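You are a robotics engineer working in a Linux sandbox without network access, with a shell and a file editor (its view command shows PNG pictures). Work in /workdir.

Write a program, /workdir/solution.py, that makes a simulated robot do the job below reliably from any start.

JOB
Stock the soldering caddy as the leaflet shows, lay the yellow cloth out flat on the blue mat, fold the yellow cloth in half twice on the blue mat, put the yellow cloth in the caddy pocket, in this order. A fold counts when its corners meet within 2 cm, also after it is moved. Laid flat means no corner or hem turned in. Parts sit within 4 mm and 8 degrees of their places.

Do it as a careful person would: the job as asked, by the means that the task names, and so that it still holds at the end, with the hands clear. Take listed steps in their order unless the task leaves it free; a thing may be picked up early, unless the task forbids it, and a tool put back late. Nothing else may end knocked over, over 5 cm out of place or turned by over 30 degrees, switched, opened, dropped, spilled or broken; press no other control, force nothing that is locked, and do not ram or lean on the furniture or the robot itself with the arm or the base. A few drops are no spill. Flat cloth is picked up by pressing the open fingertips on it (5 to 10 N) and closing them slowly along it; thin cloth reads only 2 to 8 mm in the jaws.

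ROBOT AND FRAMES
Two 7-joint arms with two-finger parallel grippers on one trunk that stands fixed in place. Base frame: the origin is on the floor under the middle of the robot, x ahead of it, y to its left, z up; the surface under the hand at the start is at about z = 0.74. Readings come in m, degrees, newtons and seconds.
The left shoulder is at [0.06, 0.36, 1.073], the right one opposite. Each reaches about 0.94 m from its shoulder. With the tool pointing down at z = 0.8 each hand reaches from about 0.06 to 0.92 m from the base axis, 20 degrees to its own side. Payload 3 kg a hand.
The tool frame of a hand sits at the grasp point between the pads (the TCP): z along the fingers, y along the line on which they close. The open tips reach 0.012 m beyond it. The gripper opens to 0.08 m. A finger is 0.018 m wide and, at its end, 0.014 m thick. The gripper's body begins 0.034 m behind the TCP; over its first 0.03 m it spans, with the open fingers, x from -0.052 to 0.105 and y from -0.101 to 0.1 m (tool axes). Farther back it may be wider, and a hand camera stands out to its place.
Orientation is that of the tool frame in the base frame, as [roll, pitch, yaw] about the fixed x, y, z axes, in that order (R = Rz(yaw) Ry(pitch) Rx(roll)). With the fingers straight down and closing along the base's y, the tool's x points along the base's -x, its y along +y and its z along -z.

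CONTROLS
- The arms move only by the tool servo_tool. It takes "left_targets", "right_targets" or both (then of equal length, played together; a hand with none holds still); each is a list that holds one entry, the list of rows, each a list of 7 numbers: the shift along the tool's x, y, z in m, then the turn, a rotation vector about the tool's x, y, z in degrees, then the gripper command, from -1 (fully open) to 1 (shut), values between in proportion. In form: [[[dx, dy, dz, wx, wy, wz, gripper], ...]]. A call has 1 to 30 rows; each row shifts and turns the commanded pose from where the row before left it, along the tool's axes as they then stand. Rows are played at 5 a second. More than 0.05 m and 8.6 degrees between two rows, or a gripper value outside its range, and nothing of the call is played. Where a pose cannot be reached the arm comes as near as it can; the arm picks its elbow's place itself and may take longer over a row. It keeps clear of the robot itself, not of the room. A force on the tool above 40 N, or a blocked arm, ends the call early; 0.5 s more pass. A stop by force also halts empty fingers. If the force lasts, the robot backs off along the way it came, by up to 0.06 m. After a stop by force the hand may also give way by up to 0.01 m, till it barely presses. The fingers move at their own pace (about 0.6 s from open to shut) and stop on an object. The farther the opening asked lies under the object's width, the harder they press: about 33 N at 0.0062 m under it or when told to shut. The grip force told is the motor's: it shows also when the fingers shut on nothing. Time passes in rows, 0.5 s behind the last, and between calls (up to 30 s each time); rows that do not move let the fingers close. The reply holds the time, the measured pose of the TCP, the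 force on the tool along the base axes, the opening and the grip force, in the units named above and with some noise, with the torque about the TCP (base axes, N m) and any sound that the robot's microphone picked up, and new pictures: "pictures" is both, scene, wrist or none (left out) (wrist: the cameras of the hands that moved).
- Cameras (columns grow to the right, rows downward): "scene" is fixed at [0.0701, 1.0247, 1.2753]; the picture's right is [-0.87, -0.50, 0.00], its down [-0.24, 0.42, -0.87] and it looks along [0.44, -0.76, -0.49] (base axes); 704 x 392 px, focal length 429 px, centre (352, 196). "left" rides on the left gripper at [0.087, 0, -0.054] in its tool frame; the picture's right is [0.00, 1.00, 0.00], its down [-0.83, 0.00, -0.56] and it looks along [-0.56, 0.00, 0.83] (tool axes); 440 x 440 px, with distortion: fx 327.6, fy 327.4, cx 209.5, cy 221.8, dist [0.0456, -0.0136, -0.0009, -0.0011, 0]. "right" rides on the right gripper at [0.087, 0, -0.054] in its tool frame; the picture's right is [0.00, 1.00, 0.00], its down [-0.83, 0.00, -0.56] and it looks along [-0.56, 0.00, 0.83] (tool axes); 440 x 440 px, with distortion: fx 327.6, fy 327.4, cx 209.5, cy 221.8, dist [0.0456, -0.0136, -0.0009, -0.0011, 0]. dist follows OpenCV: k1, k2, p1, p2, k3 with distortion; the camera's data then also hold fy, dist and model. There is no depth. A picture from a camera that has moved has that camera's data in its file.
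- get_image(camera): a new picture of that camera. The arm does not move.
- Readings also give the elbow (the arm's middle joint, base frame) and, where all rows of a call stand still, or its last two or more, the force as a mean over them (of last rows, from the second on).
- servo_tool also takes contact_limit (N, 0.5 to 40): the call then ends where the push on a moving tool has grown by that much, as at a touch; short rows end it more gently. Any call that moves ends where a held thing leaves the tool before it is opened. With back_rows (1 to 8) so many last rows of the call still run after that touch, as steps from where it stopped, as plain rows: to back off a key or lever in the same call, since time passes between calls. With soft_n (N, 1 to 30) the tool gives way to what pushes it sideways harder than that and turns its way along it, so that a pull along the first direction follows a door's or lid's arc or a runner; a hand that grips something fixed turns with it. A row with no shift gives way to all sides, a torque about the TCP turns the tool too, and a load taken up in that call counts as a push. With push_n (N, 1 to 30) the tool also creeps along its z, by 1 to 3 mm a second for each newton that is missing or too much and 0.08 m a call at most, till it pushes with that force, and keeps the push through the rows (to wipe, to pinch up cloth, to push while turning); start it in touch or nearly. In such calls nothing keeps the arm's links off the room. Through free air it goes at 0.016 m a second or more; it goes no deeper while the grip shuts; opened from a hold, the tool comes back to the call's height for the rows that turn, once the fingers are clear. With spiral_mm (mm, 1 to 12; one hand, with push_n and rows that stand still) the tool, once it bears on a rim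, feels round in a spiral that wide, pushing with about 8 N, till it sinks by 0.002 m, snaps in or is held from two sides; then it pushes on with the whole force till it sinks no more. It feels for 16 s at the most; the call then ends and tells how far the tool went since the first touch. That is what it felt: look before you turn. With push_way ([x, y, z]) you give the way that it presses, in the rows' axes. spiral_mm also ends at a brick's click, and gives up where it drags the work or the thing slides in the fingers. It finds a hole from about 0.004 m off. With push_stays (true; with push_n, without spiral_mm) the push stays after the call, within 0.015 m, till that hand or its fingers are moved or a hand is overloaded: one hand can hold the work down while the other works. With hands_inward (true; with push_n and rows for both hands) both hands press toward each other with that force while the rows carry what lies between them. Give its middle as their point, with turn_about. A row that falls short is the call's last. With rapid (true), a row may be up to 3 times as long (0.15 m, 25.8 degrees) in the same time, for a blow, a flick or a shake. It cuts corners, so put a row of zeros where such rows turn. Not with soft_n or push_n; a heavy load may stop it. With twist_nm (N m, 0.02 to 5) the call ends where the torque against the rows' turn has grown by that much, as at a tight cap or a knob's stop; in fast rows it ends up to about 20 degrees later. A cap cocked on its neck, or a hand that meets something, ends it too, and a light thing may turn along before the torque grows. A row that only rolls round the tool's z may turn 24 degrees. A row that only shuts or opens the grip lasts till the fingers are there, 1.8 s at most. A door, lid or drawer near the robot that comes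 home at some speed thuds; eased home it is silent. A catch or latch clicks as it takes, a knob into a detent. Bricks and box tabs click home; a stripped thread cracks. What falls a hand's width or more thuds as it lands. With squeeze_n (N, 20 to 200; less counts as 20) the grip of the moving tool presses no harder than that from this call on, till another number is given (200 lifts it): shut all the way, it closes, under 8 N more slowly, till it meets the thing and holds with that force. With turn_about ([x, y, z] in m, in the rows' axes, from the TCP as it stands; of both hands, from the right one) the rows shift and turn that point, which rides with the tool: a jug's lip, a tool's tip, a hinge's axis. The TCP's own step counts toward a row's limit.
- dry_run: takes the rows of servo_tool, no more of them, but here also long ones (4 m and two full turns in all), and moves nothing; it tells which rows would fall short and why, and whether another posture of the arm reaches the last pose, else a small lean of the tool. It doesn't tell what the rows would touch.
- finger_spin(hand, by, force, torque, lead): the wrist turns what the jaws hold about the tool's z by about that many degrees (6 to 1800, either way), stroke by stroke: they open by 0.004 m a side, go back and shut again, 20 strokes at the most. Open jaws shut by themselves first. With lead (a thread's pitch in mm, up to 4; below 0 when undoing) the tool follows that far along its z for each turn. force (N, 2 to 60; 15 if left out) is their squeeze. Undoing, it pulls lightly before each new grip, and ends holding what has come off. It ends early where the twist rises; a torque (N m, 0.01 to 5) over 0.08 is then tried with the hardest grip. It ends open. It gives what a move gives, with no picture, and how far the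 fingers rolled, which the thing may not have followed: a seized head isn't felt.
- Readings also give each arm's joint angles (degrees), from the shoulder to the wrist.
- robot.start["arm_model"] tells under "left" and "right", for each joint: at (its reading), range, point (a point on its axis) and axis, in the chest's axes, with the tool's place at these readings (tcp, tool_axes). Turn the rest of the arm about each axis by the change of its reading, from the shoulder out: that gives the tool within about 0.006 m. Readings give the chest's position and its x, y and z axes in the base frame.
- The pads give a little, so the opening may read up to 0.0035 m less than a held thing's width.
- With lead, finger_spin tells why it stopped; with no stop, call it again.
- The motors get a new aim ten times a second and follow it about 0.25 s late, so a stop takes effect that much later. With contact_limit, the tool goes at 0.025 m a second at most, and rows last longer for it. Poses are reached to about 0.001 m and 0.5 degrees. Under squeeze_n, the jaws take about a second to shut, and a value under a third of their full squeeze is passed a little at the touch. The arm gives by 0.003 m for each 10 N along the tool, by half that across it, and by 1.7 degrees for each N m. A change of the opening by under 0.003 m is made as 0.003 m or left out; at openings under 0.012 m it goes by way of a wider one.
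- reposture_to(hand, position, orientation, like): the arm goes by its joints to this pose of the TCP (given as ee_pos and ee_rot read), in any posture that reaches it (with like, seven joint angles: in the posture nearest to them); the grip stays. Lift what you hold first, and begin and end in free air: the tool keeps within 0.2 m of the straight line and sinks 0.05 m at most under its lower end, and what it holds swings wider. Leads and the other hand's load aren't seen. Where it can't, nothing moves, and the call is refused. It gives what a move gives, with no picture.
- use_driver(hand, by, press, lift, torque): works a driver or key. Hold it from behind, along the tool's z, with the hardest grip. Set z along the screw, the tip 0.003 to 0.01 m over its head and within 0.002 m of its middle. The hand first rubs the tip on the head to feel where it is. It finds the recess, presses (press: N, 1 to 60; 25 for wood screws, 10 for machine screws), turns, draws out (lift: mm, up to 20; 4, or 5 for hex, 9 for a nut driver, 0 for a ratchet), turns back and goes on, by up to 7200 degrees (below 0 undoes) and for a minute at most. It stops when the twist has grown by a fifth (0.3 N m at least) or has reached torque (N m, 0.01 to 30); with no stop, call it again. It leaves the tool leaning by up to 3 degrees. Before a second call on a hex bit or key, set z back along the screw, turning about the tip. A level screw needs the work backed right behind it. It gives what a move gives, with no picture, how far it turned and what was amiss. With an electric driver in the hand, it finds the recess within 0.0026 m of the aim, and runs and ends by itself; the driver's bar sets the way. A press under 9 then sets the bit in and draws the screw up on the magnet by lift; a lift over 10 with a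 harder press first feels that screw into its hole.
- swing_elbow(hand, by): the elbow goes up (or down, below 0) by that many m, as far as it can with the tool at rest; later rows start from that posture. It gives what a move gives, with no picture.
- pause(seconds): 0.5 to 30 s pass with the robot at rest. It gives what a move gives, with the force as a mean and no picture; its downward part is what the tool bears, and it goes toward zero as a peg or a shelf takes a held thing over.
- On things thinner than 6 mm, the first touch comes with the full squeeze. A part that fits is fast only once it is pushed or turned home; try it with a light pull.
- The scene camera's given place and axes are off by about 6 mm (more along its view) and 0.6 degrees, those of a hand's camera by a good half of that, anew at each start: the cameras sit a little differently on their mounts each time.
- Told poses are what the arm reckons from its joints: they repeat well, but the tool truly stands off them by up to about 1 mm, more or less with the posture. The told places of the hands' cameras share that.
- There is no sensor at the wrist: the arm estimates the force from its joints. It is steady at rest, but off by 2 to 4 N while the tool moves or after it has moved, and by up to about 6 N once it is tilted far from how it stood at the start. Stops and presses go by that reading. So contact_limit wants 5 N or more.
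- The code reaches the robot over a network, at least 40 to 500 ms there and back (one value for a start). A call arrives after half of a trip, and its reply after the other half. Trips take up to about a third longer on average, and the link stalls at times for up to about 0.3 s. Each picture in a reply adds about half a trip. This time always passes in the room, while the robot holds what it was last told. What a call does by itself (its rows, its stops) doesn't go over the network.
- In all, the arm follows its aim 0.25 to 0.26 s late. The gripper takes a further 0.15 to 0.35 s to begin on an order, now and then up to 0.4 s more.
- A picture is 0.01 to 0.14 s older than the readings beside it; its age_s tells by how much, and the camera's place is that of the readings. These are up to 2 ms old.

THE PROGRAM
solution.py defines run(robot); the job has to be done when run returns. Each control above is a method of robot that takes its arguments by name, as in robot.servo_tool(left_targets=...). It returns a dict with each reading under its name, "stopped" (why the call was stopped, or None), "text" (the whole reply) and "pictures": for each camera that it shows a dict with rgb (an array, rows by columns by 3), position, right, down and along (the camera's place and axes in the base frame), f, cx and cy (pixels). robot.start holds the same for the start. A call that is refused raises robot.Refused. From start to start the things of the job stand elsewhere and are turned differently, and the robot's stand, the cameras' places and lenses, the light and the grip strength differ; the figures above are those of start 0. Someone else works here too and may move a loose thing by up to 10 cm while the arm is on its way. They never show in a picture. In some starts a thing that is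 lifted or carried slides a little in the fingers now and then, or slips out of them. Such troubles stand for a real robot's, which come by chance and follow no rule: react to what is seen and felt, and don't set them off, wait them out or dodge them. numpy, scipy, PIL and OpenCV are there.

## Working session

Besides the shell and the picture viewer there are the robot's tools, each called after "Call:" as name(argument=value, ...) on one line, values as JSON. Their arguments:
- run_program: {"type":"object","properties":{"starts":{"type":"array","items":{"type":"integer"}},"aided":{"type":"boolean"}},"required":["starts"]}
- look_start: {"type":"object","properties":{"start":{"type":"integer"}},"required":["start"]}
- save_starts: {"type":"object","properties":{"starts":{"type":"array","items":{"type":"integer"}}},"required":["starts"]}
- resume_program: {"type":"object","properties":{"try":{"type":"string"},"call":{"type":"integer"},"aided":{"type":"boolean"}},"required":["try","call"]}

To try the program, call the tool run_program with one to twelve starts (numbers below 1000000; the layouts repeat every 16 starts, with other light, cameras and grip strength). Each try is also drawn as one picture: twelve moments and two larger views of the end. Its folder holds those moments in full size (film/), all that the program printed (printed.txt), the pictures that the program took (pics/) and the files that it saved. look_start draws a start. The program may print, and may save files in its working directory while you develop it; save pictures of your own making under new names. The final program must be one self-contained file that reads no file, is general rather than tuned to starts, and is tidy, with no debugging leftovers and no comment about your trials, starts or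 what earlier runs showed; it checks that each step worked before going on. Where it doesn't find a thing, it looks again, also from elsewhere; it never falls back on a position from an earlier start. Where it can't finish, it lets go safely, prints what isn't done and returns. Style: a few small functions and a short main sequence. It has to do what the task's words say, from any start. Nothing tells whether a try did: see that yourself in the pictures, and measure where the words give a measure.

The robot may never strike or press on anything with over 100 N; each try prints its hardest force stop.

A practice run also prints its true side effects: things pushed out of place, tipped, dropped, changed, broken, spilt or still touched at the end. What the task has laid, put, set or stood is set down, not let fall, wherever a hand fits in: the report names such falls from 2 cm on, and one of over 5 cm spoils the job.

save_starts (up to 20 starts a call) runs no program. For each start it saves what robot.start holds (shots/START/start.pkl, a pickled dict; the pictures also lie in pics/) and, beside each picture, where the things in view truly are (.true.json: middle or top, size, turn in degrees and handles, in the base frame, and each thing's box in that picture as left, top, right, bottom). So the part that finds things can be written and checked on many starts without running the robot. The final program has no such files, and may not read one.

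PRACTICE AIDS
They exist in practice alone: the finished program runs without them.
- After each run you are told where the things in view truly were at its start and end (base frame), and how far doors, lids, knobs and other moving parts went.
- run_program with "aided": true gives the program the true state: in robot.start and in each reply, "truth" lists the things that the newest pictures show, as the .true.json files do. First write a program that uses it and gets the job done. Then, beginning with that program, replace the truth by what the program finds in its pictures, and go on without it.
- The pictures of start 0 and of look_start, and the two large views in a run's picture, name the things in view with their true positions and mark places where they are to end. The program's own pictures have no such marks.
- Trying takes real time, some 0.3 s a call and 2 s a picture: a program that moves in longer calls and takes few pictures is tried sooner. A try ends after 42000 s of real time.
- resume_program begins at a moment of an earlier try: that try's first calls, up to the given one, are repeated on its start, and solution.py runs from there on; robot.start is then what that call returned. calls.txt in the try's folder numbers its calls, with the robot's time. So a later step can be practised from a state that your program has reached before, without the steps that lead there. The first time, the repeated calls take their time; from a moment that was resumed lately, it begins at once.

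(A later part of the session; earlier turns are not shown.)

Call:
run_program(starts=[833,835,836,837,839,841,842,843,844,845,846,847], aided=true)

```text
start 833: the program ran to its end; ended at 1217 s after 454 calls; force stops 0; side effects: none; picture: runs/054_start833/film.png
truly, at the start (base frame, m): cleaner bottle middle [0.62, 0.485, 0.796], turned 93.0 degrees; flux bottle middle [0.615, 0.404, 0.79], turned -68.0 degrees; solder paste jar middle [0.519, 0.408, 0.772], turned -146.0 degrees; solder tube middle [0.556, 0.461, 0.789], turned -54.0 degrees; tip tinner pot middle [0.533, 0.529, 0.765], turned -121.0 degrees; solder mask bottle middle [0.408, 0.534, 0.776], turned 127.0 degrees; swab box middle [0.638, 0.538, 0.778], turned 165.0 degrees; braid box middle [0.36, 0.431, 0.749], turned -52.0 degrees; yellow cloth middle [0.592, -0.141, 0.757], its own corners [[0.702, -0.122, 0.744], [0.647, -0.193, 0.741], [0.547, -0.156, 0.741], [0.551, -0.037, 0.741]], 28% lying open; blue mat top [0.745, 0.195, 0.74], turned 90.0 degrees; caddy pocket top [0.535, 0.141, 0.754], turned -90.0 degrees; soldering caddy middle [0.535, 0.204, 0.761], turned -90.0 degrees; caddy board middle [0.535, 0.27, 0.75], turned -90.0 degrees; caddy leaflet middle [0.872, 0.161, 0.873], turned -104.0 degrees
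truly, at the end (base frame, m): cleaner bottle middle [0.62, 0.485, 0.796], turned 93.0 degrees; flux bottle middle [0.615, 0.404, 0.79], turned -68.0 degrees; solder paste jar middle [0.519, 0.408, 0.772], turned -146.0 degrees; solder tube middle [0.556, 0.461, 0.789], turned -54.0 degrees; tip tinner pot middle [0.533, 0.529, 0.765], turned -121.0 degrees; solder mask bottle middle [0.408, 0.534, 0.776], turned 127.0 degrees; swab box middle [0.638, 0.538, 0.778], turned 165.0 degrees; braid box middle [0.36, 0.431, 0.749], turned -52.0 degrees; yellow cloth middle [0.547, -0.186, 0.742], its own corners [[0.642, 0.0, 0.744], [0.728, -0.283, 0.744], [0.461, -0.362, 0.755], [0.377, -0.091, 0.742]], 98% lying open; blue mat top [0.745, 0.195, 0.74], turned 90.0 degrees; caddy pocket top [0.535, 0.141, 0.754], turned -90.0 degrees; logger box middle [0.475, -0.51, 0.76], turned -87.0 degrees; servo box middle [0.635, -0.51, 0.757], turned -87.0 degrees; brown carton left bottom flap middle [0.435, -0.67, 0.748], turned to 0.0 degrees (shut 90.0, open 0.0); brown carton left wall middle [0.515, -0.67, 0.748], turned to 2.0 degrees (shut 90.0, open 0.0); brown carton left top flap middle [0.595, -0.67, 0.748], turned to 0.0 degrees (shut 90.0, open 0.0)
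truly, parts that move: brown carton back wall turns from 90 (shut) to 0 (open) degrees: 178 at the start, 178 to 178 on the way, 178 at the end; brown carton left bottom flap turns from 90 (shut) to 0 (open) degrees: 0 at the start, 0 to 0 on the way, 0 at the end; brown carton left wall turns from 90 (shut) to 0 (open) degrees: 2 at the start, 2 to 2 on the way, 2 at the end; brown carton left top flap turns from 90 (shut) to 0 (open) degrees: 0 at the start, 0 to 0 on the way, 0 at the end; brown carton back bottom flap turns from 90 (shut) to 0 (open) degrees: 0 at the start, 0 to 0 on the way, 0 at the end; brown carton front top flap turns from 90 (shut) to 0 (open) degrees: 0 at the start, 0 to 0 on the way, 0 at the end
UNFINISHED time

start 835: the program ran to its end; ended at 1137 s after 421 calls; force stops 0; side effects: none; picture: runs/054_start835/film.png
truly, at the start (base frame, m): cleaner bottle middle [0.581, 0.386, 0.796], turned -90.0 degrees; flux bottle middle [0.676, 0.287, 0.754], turned 89.0 degrees; solder paste jar middle [0.514, 0.46, 0.757], turned 4.0 degrees; solder tube middle [0.579, 0.439, 0.779], turned 136.0 degrees; tip tinner pot middle [0.454, 0.431, 0.764], turned -66.0 degrees; solder mask bottle middle [0.436, 0.347, 0.786], turned -58.0 degrees; swab box middle [0.502, 0.327, 0.788], turned 70.0 degrees; braid box middle [0.372, 0.38, 0.776], turned -116.0 degrees; yellow cloth middle [0.447, -0.254, 0.762], its own corners [[0.544, -0.235, 0.741], [0.485, -0.3, 0.741], [0.408, -0.291, 0.741], [0.458, -0.149, 0.76]], 22% lying open; blue mat top [0.695, 0.095, 0.74], turned 90.0 degrees; caddy pocket top [0.485, 0.041, 0.754], turned -90.0 degrees; soldering caddy middle [0.485, 0.104, 0.761], turned -90.0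 degrees; caddy board middle [0.485, 0.17, 0.75], turned -90.0 degrees; caddy leaflet middle [0.793, -0.002, 0.873], turned -83.0 degrees
truly, at the end (base frame, m): cleaner bottle middle [0.581, 0.386, 0.796], turned -90.0 degrees; flux bottle middle [0.676, 0.287, 0.754], turned 89.0 degrees; solder paste jar middle [0.514, 0.46, 0.757], turned 4.0 degrees; solder tube middle [0.579, 0.439, 0.779], turned 136.0 degrees; tip tinner pot middle [0.454, 0.432, 0.764], turned -66.0 degrees; solder mask bottle middle [0.436, 0.347, 0.786], turned -58.0 degrees; swab box middle [0.502, 0.327, 0.788], turned 70.0 degrees; braid box middle [0.372, 0.38, 0.776], turned -116.0 degrees; yellow cloth middle [0.497, -0.286, 0.742], its own corners [[0.335, -0.179, 0.742], [0.382, -0.454, 0.745], [0.67, -0.399, 0.741], [0.601, -0.12, 0.752]], 96% lying open; blue mat top [0.695, 0.095, 0.74], turned 90.0 degrees; caddy pocket top [0.485, 0.041, 0.754], turned -90.0 degrees; logger box middle [0.425, -0.61, 0.76], turned -87.0 degrees; servo box middle [0.585, -0.61, 0.757], turned -87.0 degrees; brown carton left bottom flap middle [0.385, -0.77, 0.748], turned to 0.0 degrees (shut 90.0, open 0.0); brown carton left wall middle [0.465, -0.77, 0.748], turned to 2.0 degrees (shut 90.0, open 0.0); brown carton left top flap middle [0.545, -0.77, 0.748], turned to 0.0 degrees (shut 90.0, open 0.0)
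truly, parts that move: brown carton left top flap turns from 90 (shut) to 0 (open) degrees: 0 at the start, 0 to 0 on the way, 0 at the end; brown carton left bottom flap turns from 90 (shut) to 0 (open) degrees: 0 at the start, 0 to 0 on the way, 0 at the end; brown carton left wall turns from 90 (shut) to 0 (open) degrees: 2 at the start, 2 to 2 on the way, 2 at the end
UNFINISHED time

start 836: the program ran to its end; ended at 1274 s after 470 calls; force stops 1, the hardest at 62 N; side effects: none; picture: runs/054_start836/film.png
truly, at the start (base frame, m): cleaner bottle middle [0.534, 0.547, 0.76], turned -11.0 degrees; flux bottle middle [0.585, 0.339, 0.78], turned -31.0 degrees; solder paste jar middle [0.469, 0.436, 0.772], turned -90.0 degrees; solder tube middle [0.491, 0.521, 0.75], turned 180.0 degrees; tip tinner pot middle [0.376, 0.491, 0.762], turned 155.0 degrees; solder mask bottle middle [0.308, 0.431, 0.786], turned -23.0 degrees; swab box middle [0.26, 0.534, 0.761], turned -48.0 degrees; braid box middle [0.28, 0.377, 0.772], turned 175.0 degrees; yellow cloth middle [0.441, -0.191, 0.756], its own corners [[0.527, -0.11, 0.743], [0.511, -0.207, 0.741], [0.411, -0.234, 0.741], [0.356, -0.118, 0.751]], 32% lying open; blue mat top [0.645, 0.145, 0.74], turned 90.0 degrees; caddy pocket top [0.435, 0.091, 0.754], turned -90.0 degrees; caddy leaflet middle [0.772, 0.101, 0.873], turned -106.0 degrees; soldering caddy middle [0.435, 0.154, 0.761], turned -90.0 degrees; caddy board middle [0.435, 0.22, 0.75], turned -90.0 degrees
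truly, at the end (base frame, m): cleaner bottle middle [0.534, 0.547, 0.76], turned -11.0 degrees; flux bottle middle [0.585, 0.339, 0.78], turned -31.0 degrees; solder paste jar middle [0.469, 0.436, 0.772], turned -90.0 degrees; solder tube middle [0.491, 0.521, 0.75], turned 180.0 degrees; tip tinner pot middle [0.376, 0.491, 0.762], turned 155.0 degrees; solder mask bottle middle [0.308, 0.431, 0.786], turned -23.0 degrees; swab box middle [0.26, 0.534, 0.761], turned -48.0 degrees; braid box middle [0.28, 0.377, 0.772], turned 175.0 degrees; yellow cloth middle [0.341, -0.239, 0.747], its own corners [[0.38, -0.423, 0.751], [0.305, -0.151, 0.773], [0.282, -0.114, 0.756], [0.492, -0.169, 0.741]], 50% lying open; blue mat top [0.645, 0.145, 0.74], turned 90.0 degrees; caddy pocket top [0.435, 0.091, 0.754], turned -90.0 degrees; logger box middle [0.375, -0.56, 0.76], turned -87.0 degrees; servo box middle [0.535, -0.56, 0.757], turned -87.0 degrees; brown carton left bottom flap middle [0.335, -0.72, 0.748], turned to 0.0 degrees (shut 90.0, open 0.0); brown carton left wall middle [0.415, -0.72, 0.748], turned to 2.0 degrees (shut 90.0, open 0.0); brown carton left top flap middle [0.495, -0.72, 0.748], turned to 0.0 degrees (shut 90.0, open 0.0)
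truly, parts that move: brown carton left wall turns from 90 (shut) to 0 (open) degrees: 2 at the start, 2 to 2 on the way, 2 at the end; brown carton left top flap turns from 90 (shut) to 0 (open) degrees: 0 at the start, 0 to 0 on the way, 0 at the end; brown carton left bottom flap turns from 90 (shut) to 0 (open) degrees: 0 at the start, 0 to 0 on the way, 0 at the end
UNFINISHED time

start 837: the program ran to its end; ended at 1171 s after 458 calls; force stops 1, the hardest at 56 N; side effects: none; picture: runs/054_start837/film.png
truly, at the start (base frame, m): cleaner bottle middle [0.585, 0.415, 0.796], turned -73.0 degrees; flux bottle middle [0.634, 0.287, 0.78], turned 59.0 degrees; solder paste jar middle [0.483, 0.384, 0.772], turned -107.0 degrees; solder tube middle [0.386, 0.319, 0.789], turned -96.0 degrees; tip tinner pot middle [0.334, 0.278, 0.763], turned -179.0 degrees; solder mask bottle middle [0.54, 0.324, 0.786], turned -116.0 degrees; swab box middle [0.38, 0.496, 0.761], turned 19.0 degrees; braid box middle [0.356, 0.384, 0.776], turned -178.0 degrees; yellow cloth middle [0.423, -0.243, 0.759], its own corners [[0.526, -0.217, 0.741], [0.47, -0.289, 0.741], [0.378, -0.267, 0.741], [0.434, -0.158, 0.785]], 27% lying open; blue mat top [0.695, 0.095, 0.74], turned 90.0 degrees; caddy pocket top [0.485, 0.041, 0.754], turned -90.0 degrees; soldering caddy middle [0.485, 0.104, 0.761], turned -90.0 degrees; caddy board middle [0.485, 0.17, 0.75], turned -90.0 degrees; caddy leaflet middle [0.821, 0.151, 0.873], turned -98.0 degrees
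truly, at the end (base frame, m): cleaner bottle middle [0.585, 0.415, 0.796], turned -73.0 degrees; flux bottle middle [0.634, 0.287, 0.78], turned 59.0 degrees; solder paste jar middle [0.483, 0.384, 0.772], turned -107.0 degrees; solder tube middle [0.386, 0.319, 0.789], turned -96.0 degrees; tip tinner pot middle [0.334, 0.278, 0.763], turned -179.0 degrees; solder mask bottle middle [0.54, 0.324, 0.786], turned -116.0 degrees; swab box middle [0.38, 0.496, 0.761], turned 19.0 degrees; braid box middle [0.356, 0.384, 0.776], turned -178.0 degrees; yellow cloth middle [0.486, 0.035, 0.758], its own corners [[0.56, 0.099, 0.761], [0.56, 0.098, 0.76], [0.558, 0.105, 0.757], [0.552, 0.104, 0.755]], 27% lying open; blue mat top [0.695, 0.095, 0.74], turned 90.0 degrees; caddy pocket top [0.485, 0.041, 0.754], turned -90.0 degrees; soldering caddy middle [0.485, 0.104, 0.761], turned -90.0 degrees; caddy board middle [0.485, 0.17, 0.75], turned -90.0 degrees; caddy leaflet middle [0.821, 0.151, 0.873], turned -98.0 degrees
truly, parts that move: brown carton left bottom flap turns from 90 (shut) to 0 (open) degrees: 0 at the start, 0 to 0 on the way, 0 at the end; brown carton left wall turns from 90 (shut) to 0 (open) degrees: 2 at the start, 2 to 2 on the way, 2 at the end; brown carton front bottom flap turns from 90 (shut) to 0 (open) degrees: 0 at the start, 0 to 0 on the way, 0 at the end; brown carton left top flap turns from 90 (shut) to 0 (open) degrees: 0 at the start, 0 to 0 on the way, 0 at the end
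stow_cloth done 1171.0

start 839: the program ran to its end; ended at 1212 s after 467 calls; force stops 0; side effects: none; picture: runs/054_start839/film.png
truly, at the start (base frame, m): cleaner bottle middle [0.609, 0.383, 0.796], turned 0.0 degrees; flux bottle middle [0.635, 0.264, 0.78], turned -74.0 degrees; solder paste jar middle [0.462, 0.419, 0.772], turned -36.0 degrees; solder tube middle [0.504, 0.303, 0.789], turned 1.0 degrees; tip tinner pot middle [0.452, 0.328, 0.767], turned -155.0 degrees; solder mask bottle middle [0.296, 0.262, 0.752], turned 92.0 degrees; swab box middle [0.401, 0.405, 0.788], turned 99.0 degrees; braid box middle [0.37, 0.355, 0.776], turned -12.0 degrees; yellow cloth middle [0.539, -0.231, 0.759], its own corners [[0.642, -0.227, 0.755], [0.581, -0.289, 0.741], [0.487, -0.235, 0.741], [0.551, -0.141, 0.741]], 25% lying open; blue mat top [0.695, 0.095, 0.74], turned 90.0 degrees; caddy pocket top [0.485, 0.041, 0.754], turned -90.0 degrees; soldering caddy middle [0.485, 0.104, 0.761], turned -90.0 degrees; caddy board middle [0.485, 0.17, 0.75], turned -90.0 degrees; caddy leaflet middle [0.812, 0.01, 0.873], turned -83.0 degrees
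truly, at the end (base frame, m): cleaner bottle middle [0.609, 0.383, 0.796], turned 0.0 degrees; flux bottle middle [0.635, 0.264, 0.78], turned -74.0 degrees; solder paste jar middle [0.462, 0.419, 0.772], turned -36.0 degrees; solder tube middle [0.504, 0.303, 0.789], turned 1.0 degrees; tip tinner pot middle [0.452, 0.328, 0.767], turned -155.0 degrees; yellow cloth middle [0.486, -0.279, 0.743], its own corners [[0.597, -0.111, 0.748], [0.317, -0.172, 0.743], [0.386, -0.439, 0.756], [0.65, -0.4, 0.749]], 94% lying open; blue mat top [0.695, 0.095, 0.74], turned 90.0 degrees; logger box middle [0.425, -0.61, 0.76], turned -87.0 degrees; servo box middle [0.585, -0.61, 0.757], turned -87.0 degrees; brown carton left bottom flap middle [0.385, -0.77, 0.748], turned to 0.0 degrees (shut 90.0, open 0.0); brown carton left wall middle [0.465, -0.77, 0.748], turned to 2.0 degrees (shut 90.0, open 0.0); soldering caddy middle [0.485, 0.104, 0.761], turned -90.0 degrees; brown carton left top flap middle [0.545, -0.77, 0.748], turned to 0.0 degrees (shut 90.0, open 0.0); caddy board middle [0.485, 0.17, 0.75], turned -90.0 degrees; brown carton middle [0.465, -0.805, 0.742], turned -90.0 degrees; brown carton front top flap middle [0.549, -0.805, 0.742], turned to 0.0 degrees (shut 90.0, open 0.0)
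truly, parts that move: brown carton left bottom flap turns from 90 (shut) to 0 (open) degrees: 0 at the start, 0 to 0 on the way, 0 at the end; brown carton left wall turns from 90 (shut) to 0 (open) degrees: 2 at the start, 2 to 2 on the way, 2 at the end; brown carton left top flap turns from 90 (shut) to 0 (open) degrees: 0 at the start, 0 to 0 on the way, 0 at the end; brown carton front top flap turns from 90 (shut) to 0 (open) degrees: 0 at the start, 0 to 0 on the way, 0 at the end
UNFINISHED time

start 841: the program ran to its end; ended at 1237 s after 459 calls; force stops 2, the hardest at 51 N; side effects: none; picture: runs/054_start841/film.png
truly, at the start (base frame, m): cleaner bottle middle [0.607, 0.485, 0.76], turned -1.0 degrees; flux bottle middle [0.635, 0.283, 0.78], turned -162.0 degrees; solder paste jar middle [0.546, 0.367, 0.772], turned -179.0 degrees; solder tube middle [0.528, 0.412, 0.789], turned -64.0 degrees; tip tinner pot middle [0.453, 0.418, 0.767], turned 157.0 degrees; solder mask bottle middle [0.315, 0.461, 0.752], turned -105.0 degrees; swab box middle [0.391, 0.386, 0.788], turned -90.0 degrees; braid box middle [0.311, 0.388, 0.749], turned 65.0 degrees; yellow cloth middle [0.54, -0.257, 0.757], its own corners [[0.653, -0.233, 0.741], [0.583, -0.3, 0.741], [0.447, -0.271, 0.744], [0.565, -0.203, 0.764]], 26% lying open; blue mat top [0.695, 0.095, 0.74], turned 90.0 degrees; caddy pocket top [0.485, 0.041, 0.754], turned -90.0 degrees; caddy leaflet middle [0.805, 0.22, 0.873], turned -83.0 degrees; soldering caddy middle [0.485, 0.104, 0.761], turned -90.0 degrees; caddy board middle [0.485, 0.17, 0.75], turned -90.0 degrees
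truly, at the end (base frame, m): cleaner bottle middle [0.607, 0.485, 0.76], turned -1.0 degrees; flux bottle middle [0.635, 0.283, 0.78], turned -162.0 degrees; solder paste jar middle [0.546, 0.367, 0.772], turned -179.0 degrees; solder tube middle [0.528, 0.412, 0.789], turned -64.0 degrees; tip tinner pot middle [0.453, 0.418, 0.767], turned 157.0 degrees; solder mask bottle middle [0.315, 0.461, 0.752], turned -105.0 degrees; swab box middle [0.391, 0.386, 0.788], turned -90.0 degrees; braid box middle [0.311, 0.388, 0.749], turned 65.0 degrees; yellow cloth middle [0.556, -0.259, 0.742], its own corners [[0.652, -0.074, 0.741], [0.717, -0.343, 0.753], [0.459, -0.443, 0.745], [0.384, -0.166, 0.741]], 99% lying open; blue mat top [0.695, 0.095, 0.74], turned 90.0 degrees; caddy pocket top [0.485, 0.041, 0.754], turned -90.0 degrees; logger box middle [0.425, -0.61, 0.76], turned -87.0 degrees; servo box middle [0.585, -0.61, 0.757], turned -87.0 degrees; brown carton left bottom flap middle [0.385, -0.77, 0.748], turned to 0.0 degrees (shut 90.0, open 0.0); brown carton left wall middle [0.465, -0.77, 0.748], turned to 2.0 degrees (shut 90.0, open 0.0); soldering caddy middle [0.485, 0.104, 0.761], turned -90.0 degrees
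truly, parts that move: brown carton left bottom flap turns from 90 (shut) to 0 (open) degrees: 0 at the start, 0 to 0 on the way, 0 at the end; brown carton left wall turns from 90 (shut) to 0 (open) degrees: 2 at the start, 2 to 2 on the way, 2 at the end; brown carton left top flap turns from 90 (shut) to 0 (open) degrees: 0 at the start, 0 to 0 on the way, 0 at the end
UNFINISHED time

start 842: the program ran to its end; ended at 1256 s after 449 calls; force stops 2, the hardest at 95 N; side effects: none; picture: runs/054_start842/film.png
truly, at the start (base frame, m): cleaner bottle middle [0.579, 0.349, 0.796], turned -91.0 degrees; flux bottle middle [0.681, 0.302, 0.754], turned -89.0 degrees; solder paste jar middle [0.512, 0.286, 0.772], turned -163.0 degrees; solder tube middle [0.526, 0.421, 0.75], turned 0.0 degrees; tip tinner pot middle [0.332, 0.237, 0.763], turned 77.0 degrees; solder mask bottle middle [0.303, 0.314, 0.752], turned -90.0 degrees; swab box middle [0.42, 0.268, 0.788], turned -129.0 degrees; braid box middle [0.471, 0.389, 0.766], turned -160.0 degrees; yellow cloth middle [0.463, -0.244, 0.758], its own corners [[0.574, -0.269, 0.743], [0.504, -0.306, 0.741], [0.412, -0.228, 0.741], [0.5, -0.181, 0.761]], 28% lying open; blue mat top [0.695, 0.045, 0.74], turned 90.0 degrees; caddy pocket top [0.485, -0.009, 0.754], turned -90.0 degrees; soldering caddy middle [0.485, 0.054, 0.761], turned -90.0 degrees; caddy board middle [0.485, 0.12, 0.75], turned -90.0 degrees; caddy leaflet middle [0.807, 0.129, 0.873], turned -93.0 degrees
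truly, at the end (base frame, m): tip tinner pot middle [0.332, 0.237, 0.763], turned 77.0 degrees; braid box middle [0.471, 0.389, 0.766], turned -160.0 degrees; yellow cloth middle [0.482, -0.328, 0.746], its own corners [[0.478, -0.187, 0.741], [0.379, -0.386, 0.741], [0.361, -0.397, 0.744], [0.484, -0.194, 0.746]], 42% lying open; blue mat top [0.695, 0.045, 0.74], turned 90.0 degrees; servo box middle [0.585, -0.66, 0.757], turned -87.0 degrees; soldering caddy middle [0.485, 0.054, 0.761], turned -90.0 degrees
truly, parts that move: brown carton left bottom flap turns from 90 (shut) to 0 (open) degrees: 0 at the start, 0 to 0 on the way, 0 at the end; brown carton left wall turns from 90 (shut) to 0 (open) degrees: 2 at the start, 2 to 2 on the way, 2 at the end; brown carton left top flap turns from 90 (shut) to 0 (open) degrees: 0 at the start, 0 to 0 on the way, 0 at the end
UNFINISHED time

start 843: the program ran to its end; ended at 1266 s after 492 calls; force stops 1, the hardest at 47 N; side effects: none; picture: runs/054_start843/film.png
truly, at the start (base frame, m): cleaner bottle middle [0.631, 0.436, 0.796], turned -90.0 degrees; flux bottle middle [0.69, 0.359, 0.78], turned -88.0 degrees; solder paste jar middle [0.58, 0.371, 0.772], turned -48.0 degrees; solder tube middle [0.55, 0.483, 0.779], turned 134.0 degrees; tip tinner pot middle [0.501, 0.413, 0.767], turned -70.0 degrees; solder mask bottle middle [0.352, 0.442, 0.752], turned -89.0 degrees; swab box middle [0.447, 0.486, 0.778], turned -11.0 degrees; braid box middle [0.38, 0.337, 0.772], turned 28.0 degrees; yellow cloth middle [0.539, -0.233, 0.762], its own corners [[0.631, -0.21, 0.741], [0.572, -0.283, 0.741], [0.487, -0.229, 0.743], [0.583, -0.169, 0.744]], 20% lying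 open; blue mat top [0.745, 0.145, 0.74], turned 90.0 degrees; caddy pocket top [0.535, 0.091, 0.754], turned -90.0 degrees; soldering caddy middle [0.535, 0.154, 0.761], turned -90.0 degrees; caddy board middle [0.535, 0.22, 0.75], turned -90.0 degrees; caddy leaflet middle [0.837, 0.224, 0.873], turned -91.0 degrees
truly, at the end (base frame, m): cleaner bottle middle [0.631, 0.436, 0.796], turned -90.0 degrees; flux bottle middle [0.69, 0.359, 0.78], turned -88.0 degrees; solder paste jar middle [0.58, 0.371, 0.772], turned -48.0 degrees; solder tube middle [0.55, 0.483, 0.779], turned 134.0 degrees; tip tinner pot middle [0.501, 0.413, 0.767], turned -70.0 degrees; solder mask bottle middle [0.352, 0.442, 0.752], turned -89.0 degrees; swab box middle [0.447, 0.486, 0.778], turned -11.0 degrees; braid box middle [0.38, 0.337, 0.772], turned 28.0 degrees; yellow cloth middle [0.539, 0.09, 0.758], its own corners [[0.612, 0.158, 0.767], [0.608, 0.157, 0.767], [0.606, 0.157, 0.755], [0.611, 0.155, 0.763]], 26% lying open; blue mat top [0.745, 0.145, 0.74], turned 90.0 degrees; caddy pocket top [0.535, 0.091, 0.754], turned -90.0 degrees; soldering caddy middle [0.535, 0.154, 0.761], turned -90.0 degrees; caddy board middle [0.535, 0.22, 0.75], turned -90.0 degrees; caddy leaflet middle [0.837, 0.224, 0.873], turned -91.0 degrees
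truly, parts that move: brown carton left bottom flap turns from 90 (shut) to 0 (open) degrees: 0 at the start, 0 to 0 on the way, 0 at the end; brown carton left wall turns from 90 (shut) to 0 (open) degrees: 2 at the start, 2 to 2 on the way, 2 at the end; brown carton front bottom flap turns from 90 (shut) to 0 (open) degrees: 0 at the start, 0 to 0 on the way, 0 at the end; brown carton left top flap turns from 90 (shut) to 0 (open) degrees: 0 at the start, 0 to 0 on the way, 0 at the end
stow_cloth done 1265.4

start 844: the program ran to its end; ended at 1473 s after 570 calls; force stops 0; side effects: none; picture: runs/054_start844/film.png
truly, at the start (base frame, m): cleaner bottle middle [0.518, 0.394, 0.796], turned 91.0 degrees; flux bottle middle [0.674, 0.235, 0.76], turned 77.0 degrees; solder paste jar middle [0.454, 0.368, 0.772], turned 30.0 degrees; solder tube middle [0.339, 0.251, 0.779], turned -178.0 degrees; tip tinner pot middle [0.448, 0.439, 0.763], turned -122.0 degrees; solder mask bottle middle [0.303, 0.367, 0.752], turned 90.0 degrees; swab box middle [0.357, 0.486, 0.752], turned -13.0 degrees; braid box middle [0.391, 0.32, 0.776], turned -90.0 degrees; yellow cloth middle [0.419, -0.247, 0.758], its own corners [[0.525, -0.221, 0.741], [0.464, -0.294, 0.741], [0.392, -0.264, 0.741], [0.363, -0.153, 0.741]], 29% lying open; blue mat top [0.695, 0.095, 0.74], turned 90.0 degrees; caddy pocket top [0.485, 0.041, 0.754], turned -90.0 degrees; soldering caddy middle [0.485, 0.104, 0.761], turned -90.0 degrees; caddy board middle [0.485, 0.17, 0.75], turned -90.0 degrees; caddy leaflet middle [0.8, 0.062, 0.873], turned -90.0 degrees
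truly, at the end (base frame, m): cleaner bottle middle [0.518, 0.394, 0.796], turned 92.0 degrees; flux bottle middle [0.674, 0.235, 0.76], turned 77.0 degrees; solder paste jar middle [0.454, 0.368, 0.772], turned 30.0 degrees; solder tube middle [0.339, 0.251, 0.779], turned -178.0 degrees; tip tinner pot middle [0.448, 0.439, 0.763], turned -122.0 degrees; solder mask bottle middle [0.303, 0.367, 0.752], turned 90.0 degrees; swab box middle [0.357, 0.486, 0.752], turned -13.0 degrees; braid box middle [0.391, 0.32, 0.776], turned -90.0 degrees; yellow cloth middle [0.49, 0.039, 0.758], its own corners [[0.557, 0.106, 0.755], [0.55, 0.098, 0.773], [0.564, 0.108, 0.759], [0.56, 0.11, 0.76]], 26% lying open; blue mat top [0.695, 0.095, 0.74], turned 90.0 degrees; caddy pocket top [0.485, 0.041, 0.754], turned -90.0 degrees; soldering caddy middle [0.485, 0.104, 0.761], turned -90.0 degrees; caddy board middle [0.485, 0.17, 0.75], turned -90.0 degrees; caddy leaflet middle [0.8, 0.062, 0.873], turned -90.0 degrees
truly, parts that move: brown carton left bottom flap turns from 90 (shut) to 0 (open) degrees: 0 at the start, 0 to 0 on the way, 0 at the end; brown carton left wall turns from 90 (shut) to 0 (open) degrees: 2 at the start, 2 to 2 on the way, 2 at the end; brown carton left top flap turns from 90 (shut) to 0 (open) degrees: 0 at the start, 0 to 0 on the way, 0 at the end
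stow_cloth done 1472.8

start 845: the program ran to its end; ended at 1185 s after 446 calls; force stops 0; side effects: none; picture: runs/054_start845/film.png
truly, at the start (base frame, m): cleaner bottle middle [0.745, 0.404, 0.76], turned 88.0 degrees; flux bottle middle [0.685, 0.239, 0.78], turned 94.0 degrees; solder paste jar middle [0.537, 0.326, 0.772], turned -156.0 degrees; solder tube middle [0.42, 0.435, 0.779], turned 99.0 degrees; tip tinner pot middle [0.505, 0.386, 0.767], turned -90.0 degrees; solder mask bottle middle [0.614, 0.414, 0.786], turned 162.0 degrees; swab box middle [0.432, 0.38, 0.788], turned -47.0 degrees; braid box middle [0.441, 0.32, 0.776], turned -90.0 degrees; yellow cloth middle [0.567, -0.191, 0.759], its own corners [[0.673, -0.178, 0.741], [0.602, -0.247, 0.741], [0.518, -0.182, 0.741], [0.623, -0.124, 0.755]], 27% lying open; blue mat top [0.745, 0.095, 0.74], turned 90.0 degrees; caddy pocket top [0.535, 0.041, 0.754], turned -90.0 degrees; soldering caddy middle [0.535, 0.104, 0.761], turned -90.0 degrees; caddy board middle [0.535, 0.17, 0.75], turned -90.0 degrees; caddy leaflet middle [0.871, 0.167, 0.873], turned -91.0 degrees; servo box middle [0.635, -0.61, 0.757], turned -87.0 degrees
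truly, at the end (base frame, m): cleaner bottle middle [0.745, 0.404, 0.76], turned 88.0 degrees; flux bottle middle [0.685, 0.239, 0.78], turned 94.0 degrees; solder paste jar middle [0.537, 0.326, 0.772], turned -156.0 degrees; solder tube middle [0.42, 0.435, 0.779], turned 99.0 degrees; tip tinner pot middle [0.505, 0.386, 0.767], turned -90.0 degrees; solder mask bottle middle [0.614, 0.414, 0.786], turned 162.0 degrees; swab box middle [0.432, 0.38, 0.788], turned -47.0 degrees; braid box middle [0.441, 0.32, 0.776], turned -90.0 degrees; yellow cloth middle [0.48, -0.34, 0.747], its own corners [[0.535, -0.433, 0.758], [0.451, -0.161, 0.741], [0.601, -0.257, 0.741], [0.487, -0.507, 0.741]], 53% lying open; blue mat top [0.745, 0.095, 0.74], turned 90.0 degrees; caddy pocket top [0.535, 0.041, 0.754], turned -90.0 degrees; logger box middle [0.475, -0.61, 0.76], turned -87.0 degrees; servo box middle [0.635, -0.61, 0.757], turned -87.0 degrees; brown carton left bottom flap middle [0.435, -0.77, 0.748], turned to 0.0 degrees (shut 90.0, open 0.0); brown carton left wall middle [0.515, -0.77, 0.748], turned to 2.0 degrees (shut 90.0, open 0.0); brown carton left top flap middle [0.595, -0.77, 0.748], turned to 0.0 degrees (shut 90.0, open 0.0)
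truly, parts that move: brown carton left bottom flap turns from 90 (shut) to 0 (open) degrees: 0 at the start, 0 to 0 on the way, 0 at the end; brown carton left wall turns from 90 (shut) to 0 (open) degrees: 2 at the start, 2 to 2 on the way, 2 at the end; brown carton front bottom flap turns from 90 (shut) to 0 (open) degrees: 0 at the start, 0 to 0 on the way, 0 at the end; brown carton left top flap turns from 90 (shut) to 0 (open) degrees: 0 at the start, 0 to 0 on the way, 0 at the end
UNFINISHED time

start 846: the program ran to its end; ended at 1246 s after 474 calls; force stops 2, the hardest at 68 N; side effects: none; picture: runs/054_start846/film.png
truly, at the start (base frame, m): cleaner bottle middle [0.376, 0.403, 0.796], turned -142.0 degrees; flux bottle middle [0.642, 0.275, 0.78], turned 120.0 degrees; solder paste jar middle [0.519, 0.438, 0.762], turned 63.0 degrees; solder tube middle [0.448, 0.368, 0.789], turned -150.0 degrees; tip tinner pot middle [0.452, 0.418, 0.767], turned 3.0 degrees; solder mask bottle middle [0.494, 0.3, 0.786], turned -26.0 degrees; swab box middle [0.516, 0.369, 0.788], turned -131.0 degrees; braid box middle [0.384, 0.342, 0.776], turned -2.0 degrees; yellow cloth middle [0.504, -0.246, 0.759], its own corners [[0.6, -0.207, 0.745], [0.559, -0.28, 0.741], [0.42, -0.276, 0.741], [0.468, -0.162, 0.753]], 25% lying open; blue mat top [0.695, 0.095, 0.74], turned 90.0 degrees; caddy pocket top [0.485, 0.041, 0.754], turned -90.0 degrees; soldering caddy middle [0.485, 0.104, 0.761], turned -90.0 degrees; caddy board middle [0.485, 0.17, 0.75], turned -90.0 degrees; caddy leaflet middle [0.809, 0.185, 0.873], turned -88.0 degrees
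truly, at the end (base frame, m): cleaner bottle middle [0.376, 0.403, 0.796], turned -142.0 degrees; flux bottle middle [0.642, 0.275, 0.78], turned 120.0 degrees; solder paste jar middle [0.519, 0.438, 0.762], turned 63.0 degrees; solder tube middle [0.448, 0.368, 0.789], turned -150.0 degrees; tip tinner pot middle [0.452, 0.418, 0.767], turned 3.0 degrees; solder mask bottle middle [0.494, 0.3, 0.786], turned -26.0 degrees; swab box middle [0.516, 0.369, 0.788], turned -131.0 degrees; braid box middle [0.384, 0.342, 0.776], turned -2.0 degrees; yellow cloth middle [0.61, -0.273, 0.746], its own corners [[0.657, -0.176, 0.751], [0.656, -0.205, 0.741], [0.659, -0.207, 0.742], [0.658, -0.174, 0.741]], 28% lying open; blue mat top [0.695, 0.095, 0.74], turned 90.0 degrees; caddy pocket top [0.485, 0.041, 0.754], turned -90.0 degrees; soldering caddy middle [0.485, 0.104, 0.761], turned -90.0 degrees; caddy board middle [0.485, 0.17, 0.75], turned -90.0 degrees; caddy leaflet middle [0.809, 0.185, 0.873], turned -88.0 degrees
truly, parts that move: brown carton left bottom flap turns from 90 (shut) to 0 (open) degrees: 0 at the start, 0 to 0 on the way, 0 at the end; brown carton left wall turns from 90 (shut) to 0 (open) degrees: 2 at the start, 2 to 2 on the way, 2 at the end; brown carton left top flap turns from 90 (shut) to 0 (open) degrees: 0 at the start, 0 to 0 on the way, 0 at the end
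UNFINISHED time

start 847: the program ran to its end; ended at 1190 s after 454 calls; force stops 2, the hardest at 55 N; side effects: none; picture: runs/054_start847/film.png
truly, at the start (base frame, m): cleaner bottle middle [0.528, 0.49, 0.76], turned -178.0 degrees; flux bottle middle [0.613, 0.294, 0.78], turned -179.0 degrees; solder paste jar middle [0.462, 0.368, 0.772], turned -2.0 degrees; solder tube middle [0.469, 0.32, 0.789], turned -90.0 degrees; tip tinner pot middle [0.405, 0.386, 0.767], turned -90.0 degrees; solder mask bottle middle [0.252, 0.348, 0.752], turned 90.0 degrees; swab box middle [0.3, 0.476, 0.752], turned 47.0 degrees; braid box middle [0.341, 0.32, 0.776], turned -90.0 degrees; yellow cloth middle [0.385, -0.214, 0.756], its own corners [[0.502, -0.205, 0.743], [0.434, -0.26, 0.741], [0.289, -0.224, 0.741], [0.328, -0.104, 0.741]], 31% lying open; blue mat top [0.645, 0.095, 0.74], turned 90.0 degrees; caddy pocket top [0.435, 0.041, 0.754], turned -90.0 degrees; soldering caddy middle [0.435, 0.104, 0.761], turned -90.0 degrees; caddy board middle [0.435, 0.17, 0.75], turned -90.0 degrees; caddy leaflet middle [0.758, 0.181, 0.873], turned -86.0 degrees
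truly, at the end (base frame, m): cleaner bottle middle [0.528, 0.49, 0.76], turned -178.0 degrees; solder paste jar middle [0.462, 0.368, 0.772], turned -2.0 degrees; solder tube middle [0.469, 0.32, 0.789], turned -90.0 degrees; tip tinner pot middle [0.405, 0.386, 0.767], turned -90.0 degrees; solder mask bottle middle [0.252, 0.348, 0.752], turned 90.0 degrees; swab box middle [0.3, 0.476, 0.752], turned 47.0 degrees; braid box middle [0.341, 0.32, 0.776], turned -90.0 degrees; yellow cloth middle [0.518, -0.254, 0.743], its own corners [[0.4, -0.423, 0.743], [0.366, -0.128, 0.744], [0.616, -0.087, 0.745], [0.684, -0.372, 0.75]], 94% lying open; blue mat top [0.645, 0.095, 0.74], turned 90.0 degrees; caddy pocket top [0.435, 0.041, 0.754], turned -90.0 degrees; servo box middle [0.535, -0.61, 0.757], turned -87.0 degrees; logger box middle [0.375, -0.61, 0.76], turned -87.0 degrees; soldering caddy middle [0.435, 0.104, 0.761], turned -90.0 degrees; caddy board middle [0.435, 0.17, 0.75], turned -90.0 degrees; caddy leaflet middle [0.758, 0.181, 0.873], turned -86.0 degrees; brown carton left top flap middle [0.495, -0.77, 0.748], turned to 0.0 degrees (shut 90.0, open 0.0)
truly, parts that move: brown carton left wall turns from 90 (shut) to 0 (open) degrees: 2 at the start, 2 to 2 on the way, 2 at the end; brown carton left top flap turns from 90 (shut) to 0 (open) degrees: 0 at the start, 0 to 0 on the way, 0 at the end; brown carton left bottom flap turns from 90 (shut) to 0 (open) degrees: 0 at the start, 0 to 0 on the way, 0 at the end
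UNFINISHED time
```

```bash
cd /workdir && python3 t_line.py 054 | cut -c1-400 | head -80
```

```text
833: 26w 27w 32s 43s 83s 97uuuu<OK @491> O16 T20 P22 True 14f 21w 41s 80s 85u<m1=15s0=21s1=64s2=30 @870>s! 80s 86u<s0=21s2=27 @1035>s 95uu<s0=16 @1182>s
835: 20w 32s! 31s 54w 62s 68s 96<m3=13s3=39 @436>s 98uu<OK @634> O13 T19 P26 True 14f 40s 49s 49s 75s 97u<m0=14 @1101>s
836: 30s 53s 98u<place @283>s 97u<OK @406> O5! O4 45w 34s 38w 36s 56s 94u<F16s0=13s3=27 @804>s 96u<m0=24s3=40 @910>s 68s 87<F26s0=30 @1061>s 98u<OK @1193> O247 55s
837: 26w 35s 40w 38s 44s 80s 89u<m3=16s1=54s2=22 @397>s 97u<OK @512> O12 T21 P22 False 15f 36s 66s 90uu<m0=31s0=31s2=17 @881>s 98uu<OK @1027> O5 T14 P11 True
839: 24w 27w 37s 59s 99u<OK @311> O7 T13 P11 True 13f 32s 35s 49s 43w 50s 64s 94<F14s0=22 @811>s 97uu<s2=14 @1061>s 97u<s2=21 @1179>s
841: 25w 54s 75s 60s 76s 95uu<m1=19s0=25 @398>s! 94<m1=19s0=38s2=32 @475>s 86s 84s 94u<F12s2=23 @686>s 95u<s0=19 @800>w 41s 83s 70w 65s 68s 79s 90u<F33s0=16s2=46 @1201>s
842: 27w 34s 58s 96u<OK @291> O8 T15 P12 True 14f 37s 64s 62w 48s 68s 90u<m2=16s0=26s1=38 @812>s 97u<s2=13 @949>s 98u<OK @1087> O23! O22!
843: 18w 41s 47s 53w 34s 80s 98uuu<h0=9 @519>s 99u<OK @641> O12 T14 P15 True 15f 37s 49s 96uu<s2=18 @1010>s 99u<OK @1123> O17 T16 P13 True
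844: 29w 34s 73s 95u<OK @305> O13 T26 False 25w 26w 48s 60s 92<F25s0=28 @627>s 85s 98u<s0=12 @807>s 98<F17s2=32 @893>s 97<place @1009>s 96<s2=18 @1100>s 96u<OK @1257> O18 T23 T22 T22 P22 True
845: 25w 39s 43s! 41s 34w 34w 39s 47s 77s 97<s0=19s2=20 @508>s 52s 72s 95u<s2=13 @715>s 87<m2=17m3=20s0=12s2=52s3=29 @810>s 95<s2=17 @878>s 89u<F31s0=33s2=32 @968>w 32s 66s 49w 58s
846: 24w 37s 64s 64w 30s 28w 28w 27w 31s 72s 79s 80s 96uu<OK @673> O15 50w 34s 40w 61s 69s 94uu<s0=15 @999>s 99uu<OK @1144> O13 T33 False
847: 29w 34s 54s 98u<OK @286> O8 T17 T19 P12 True 15f 35s 68s 64s 70s 68s 66s 68s 72s 72s 63w 55s 72s 95uu<OK @1172>!
```

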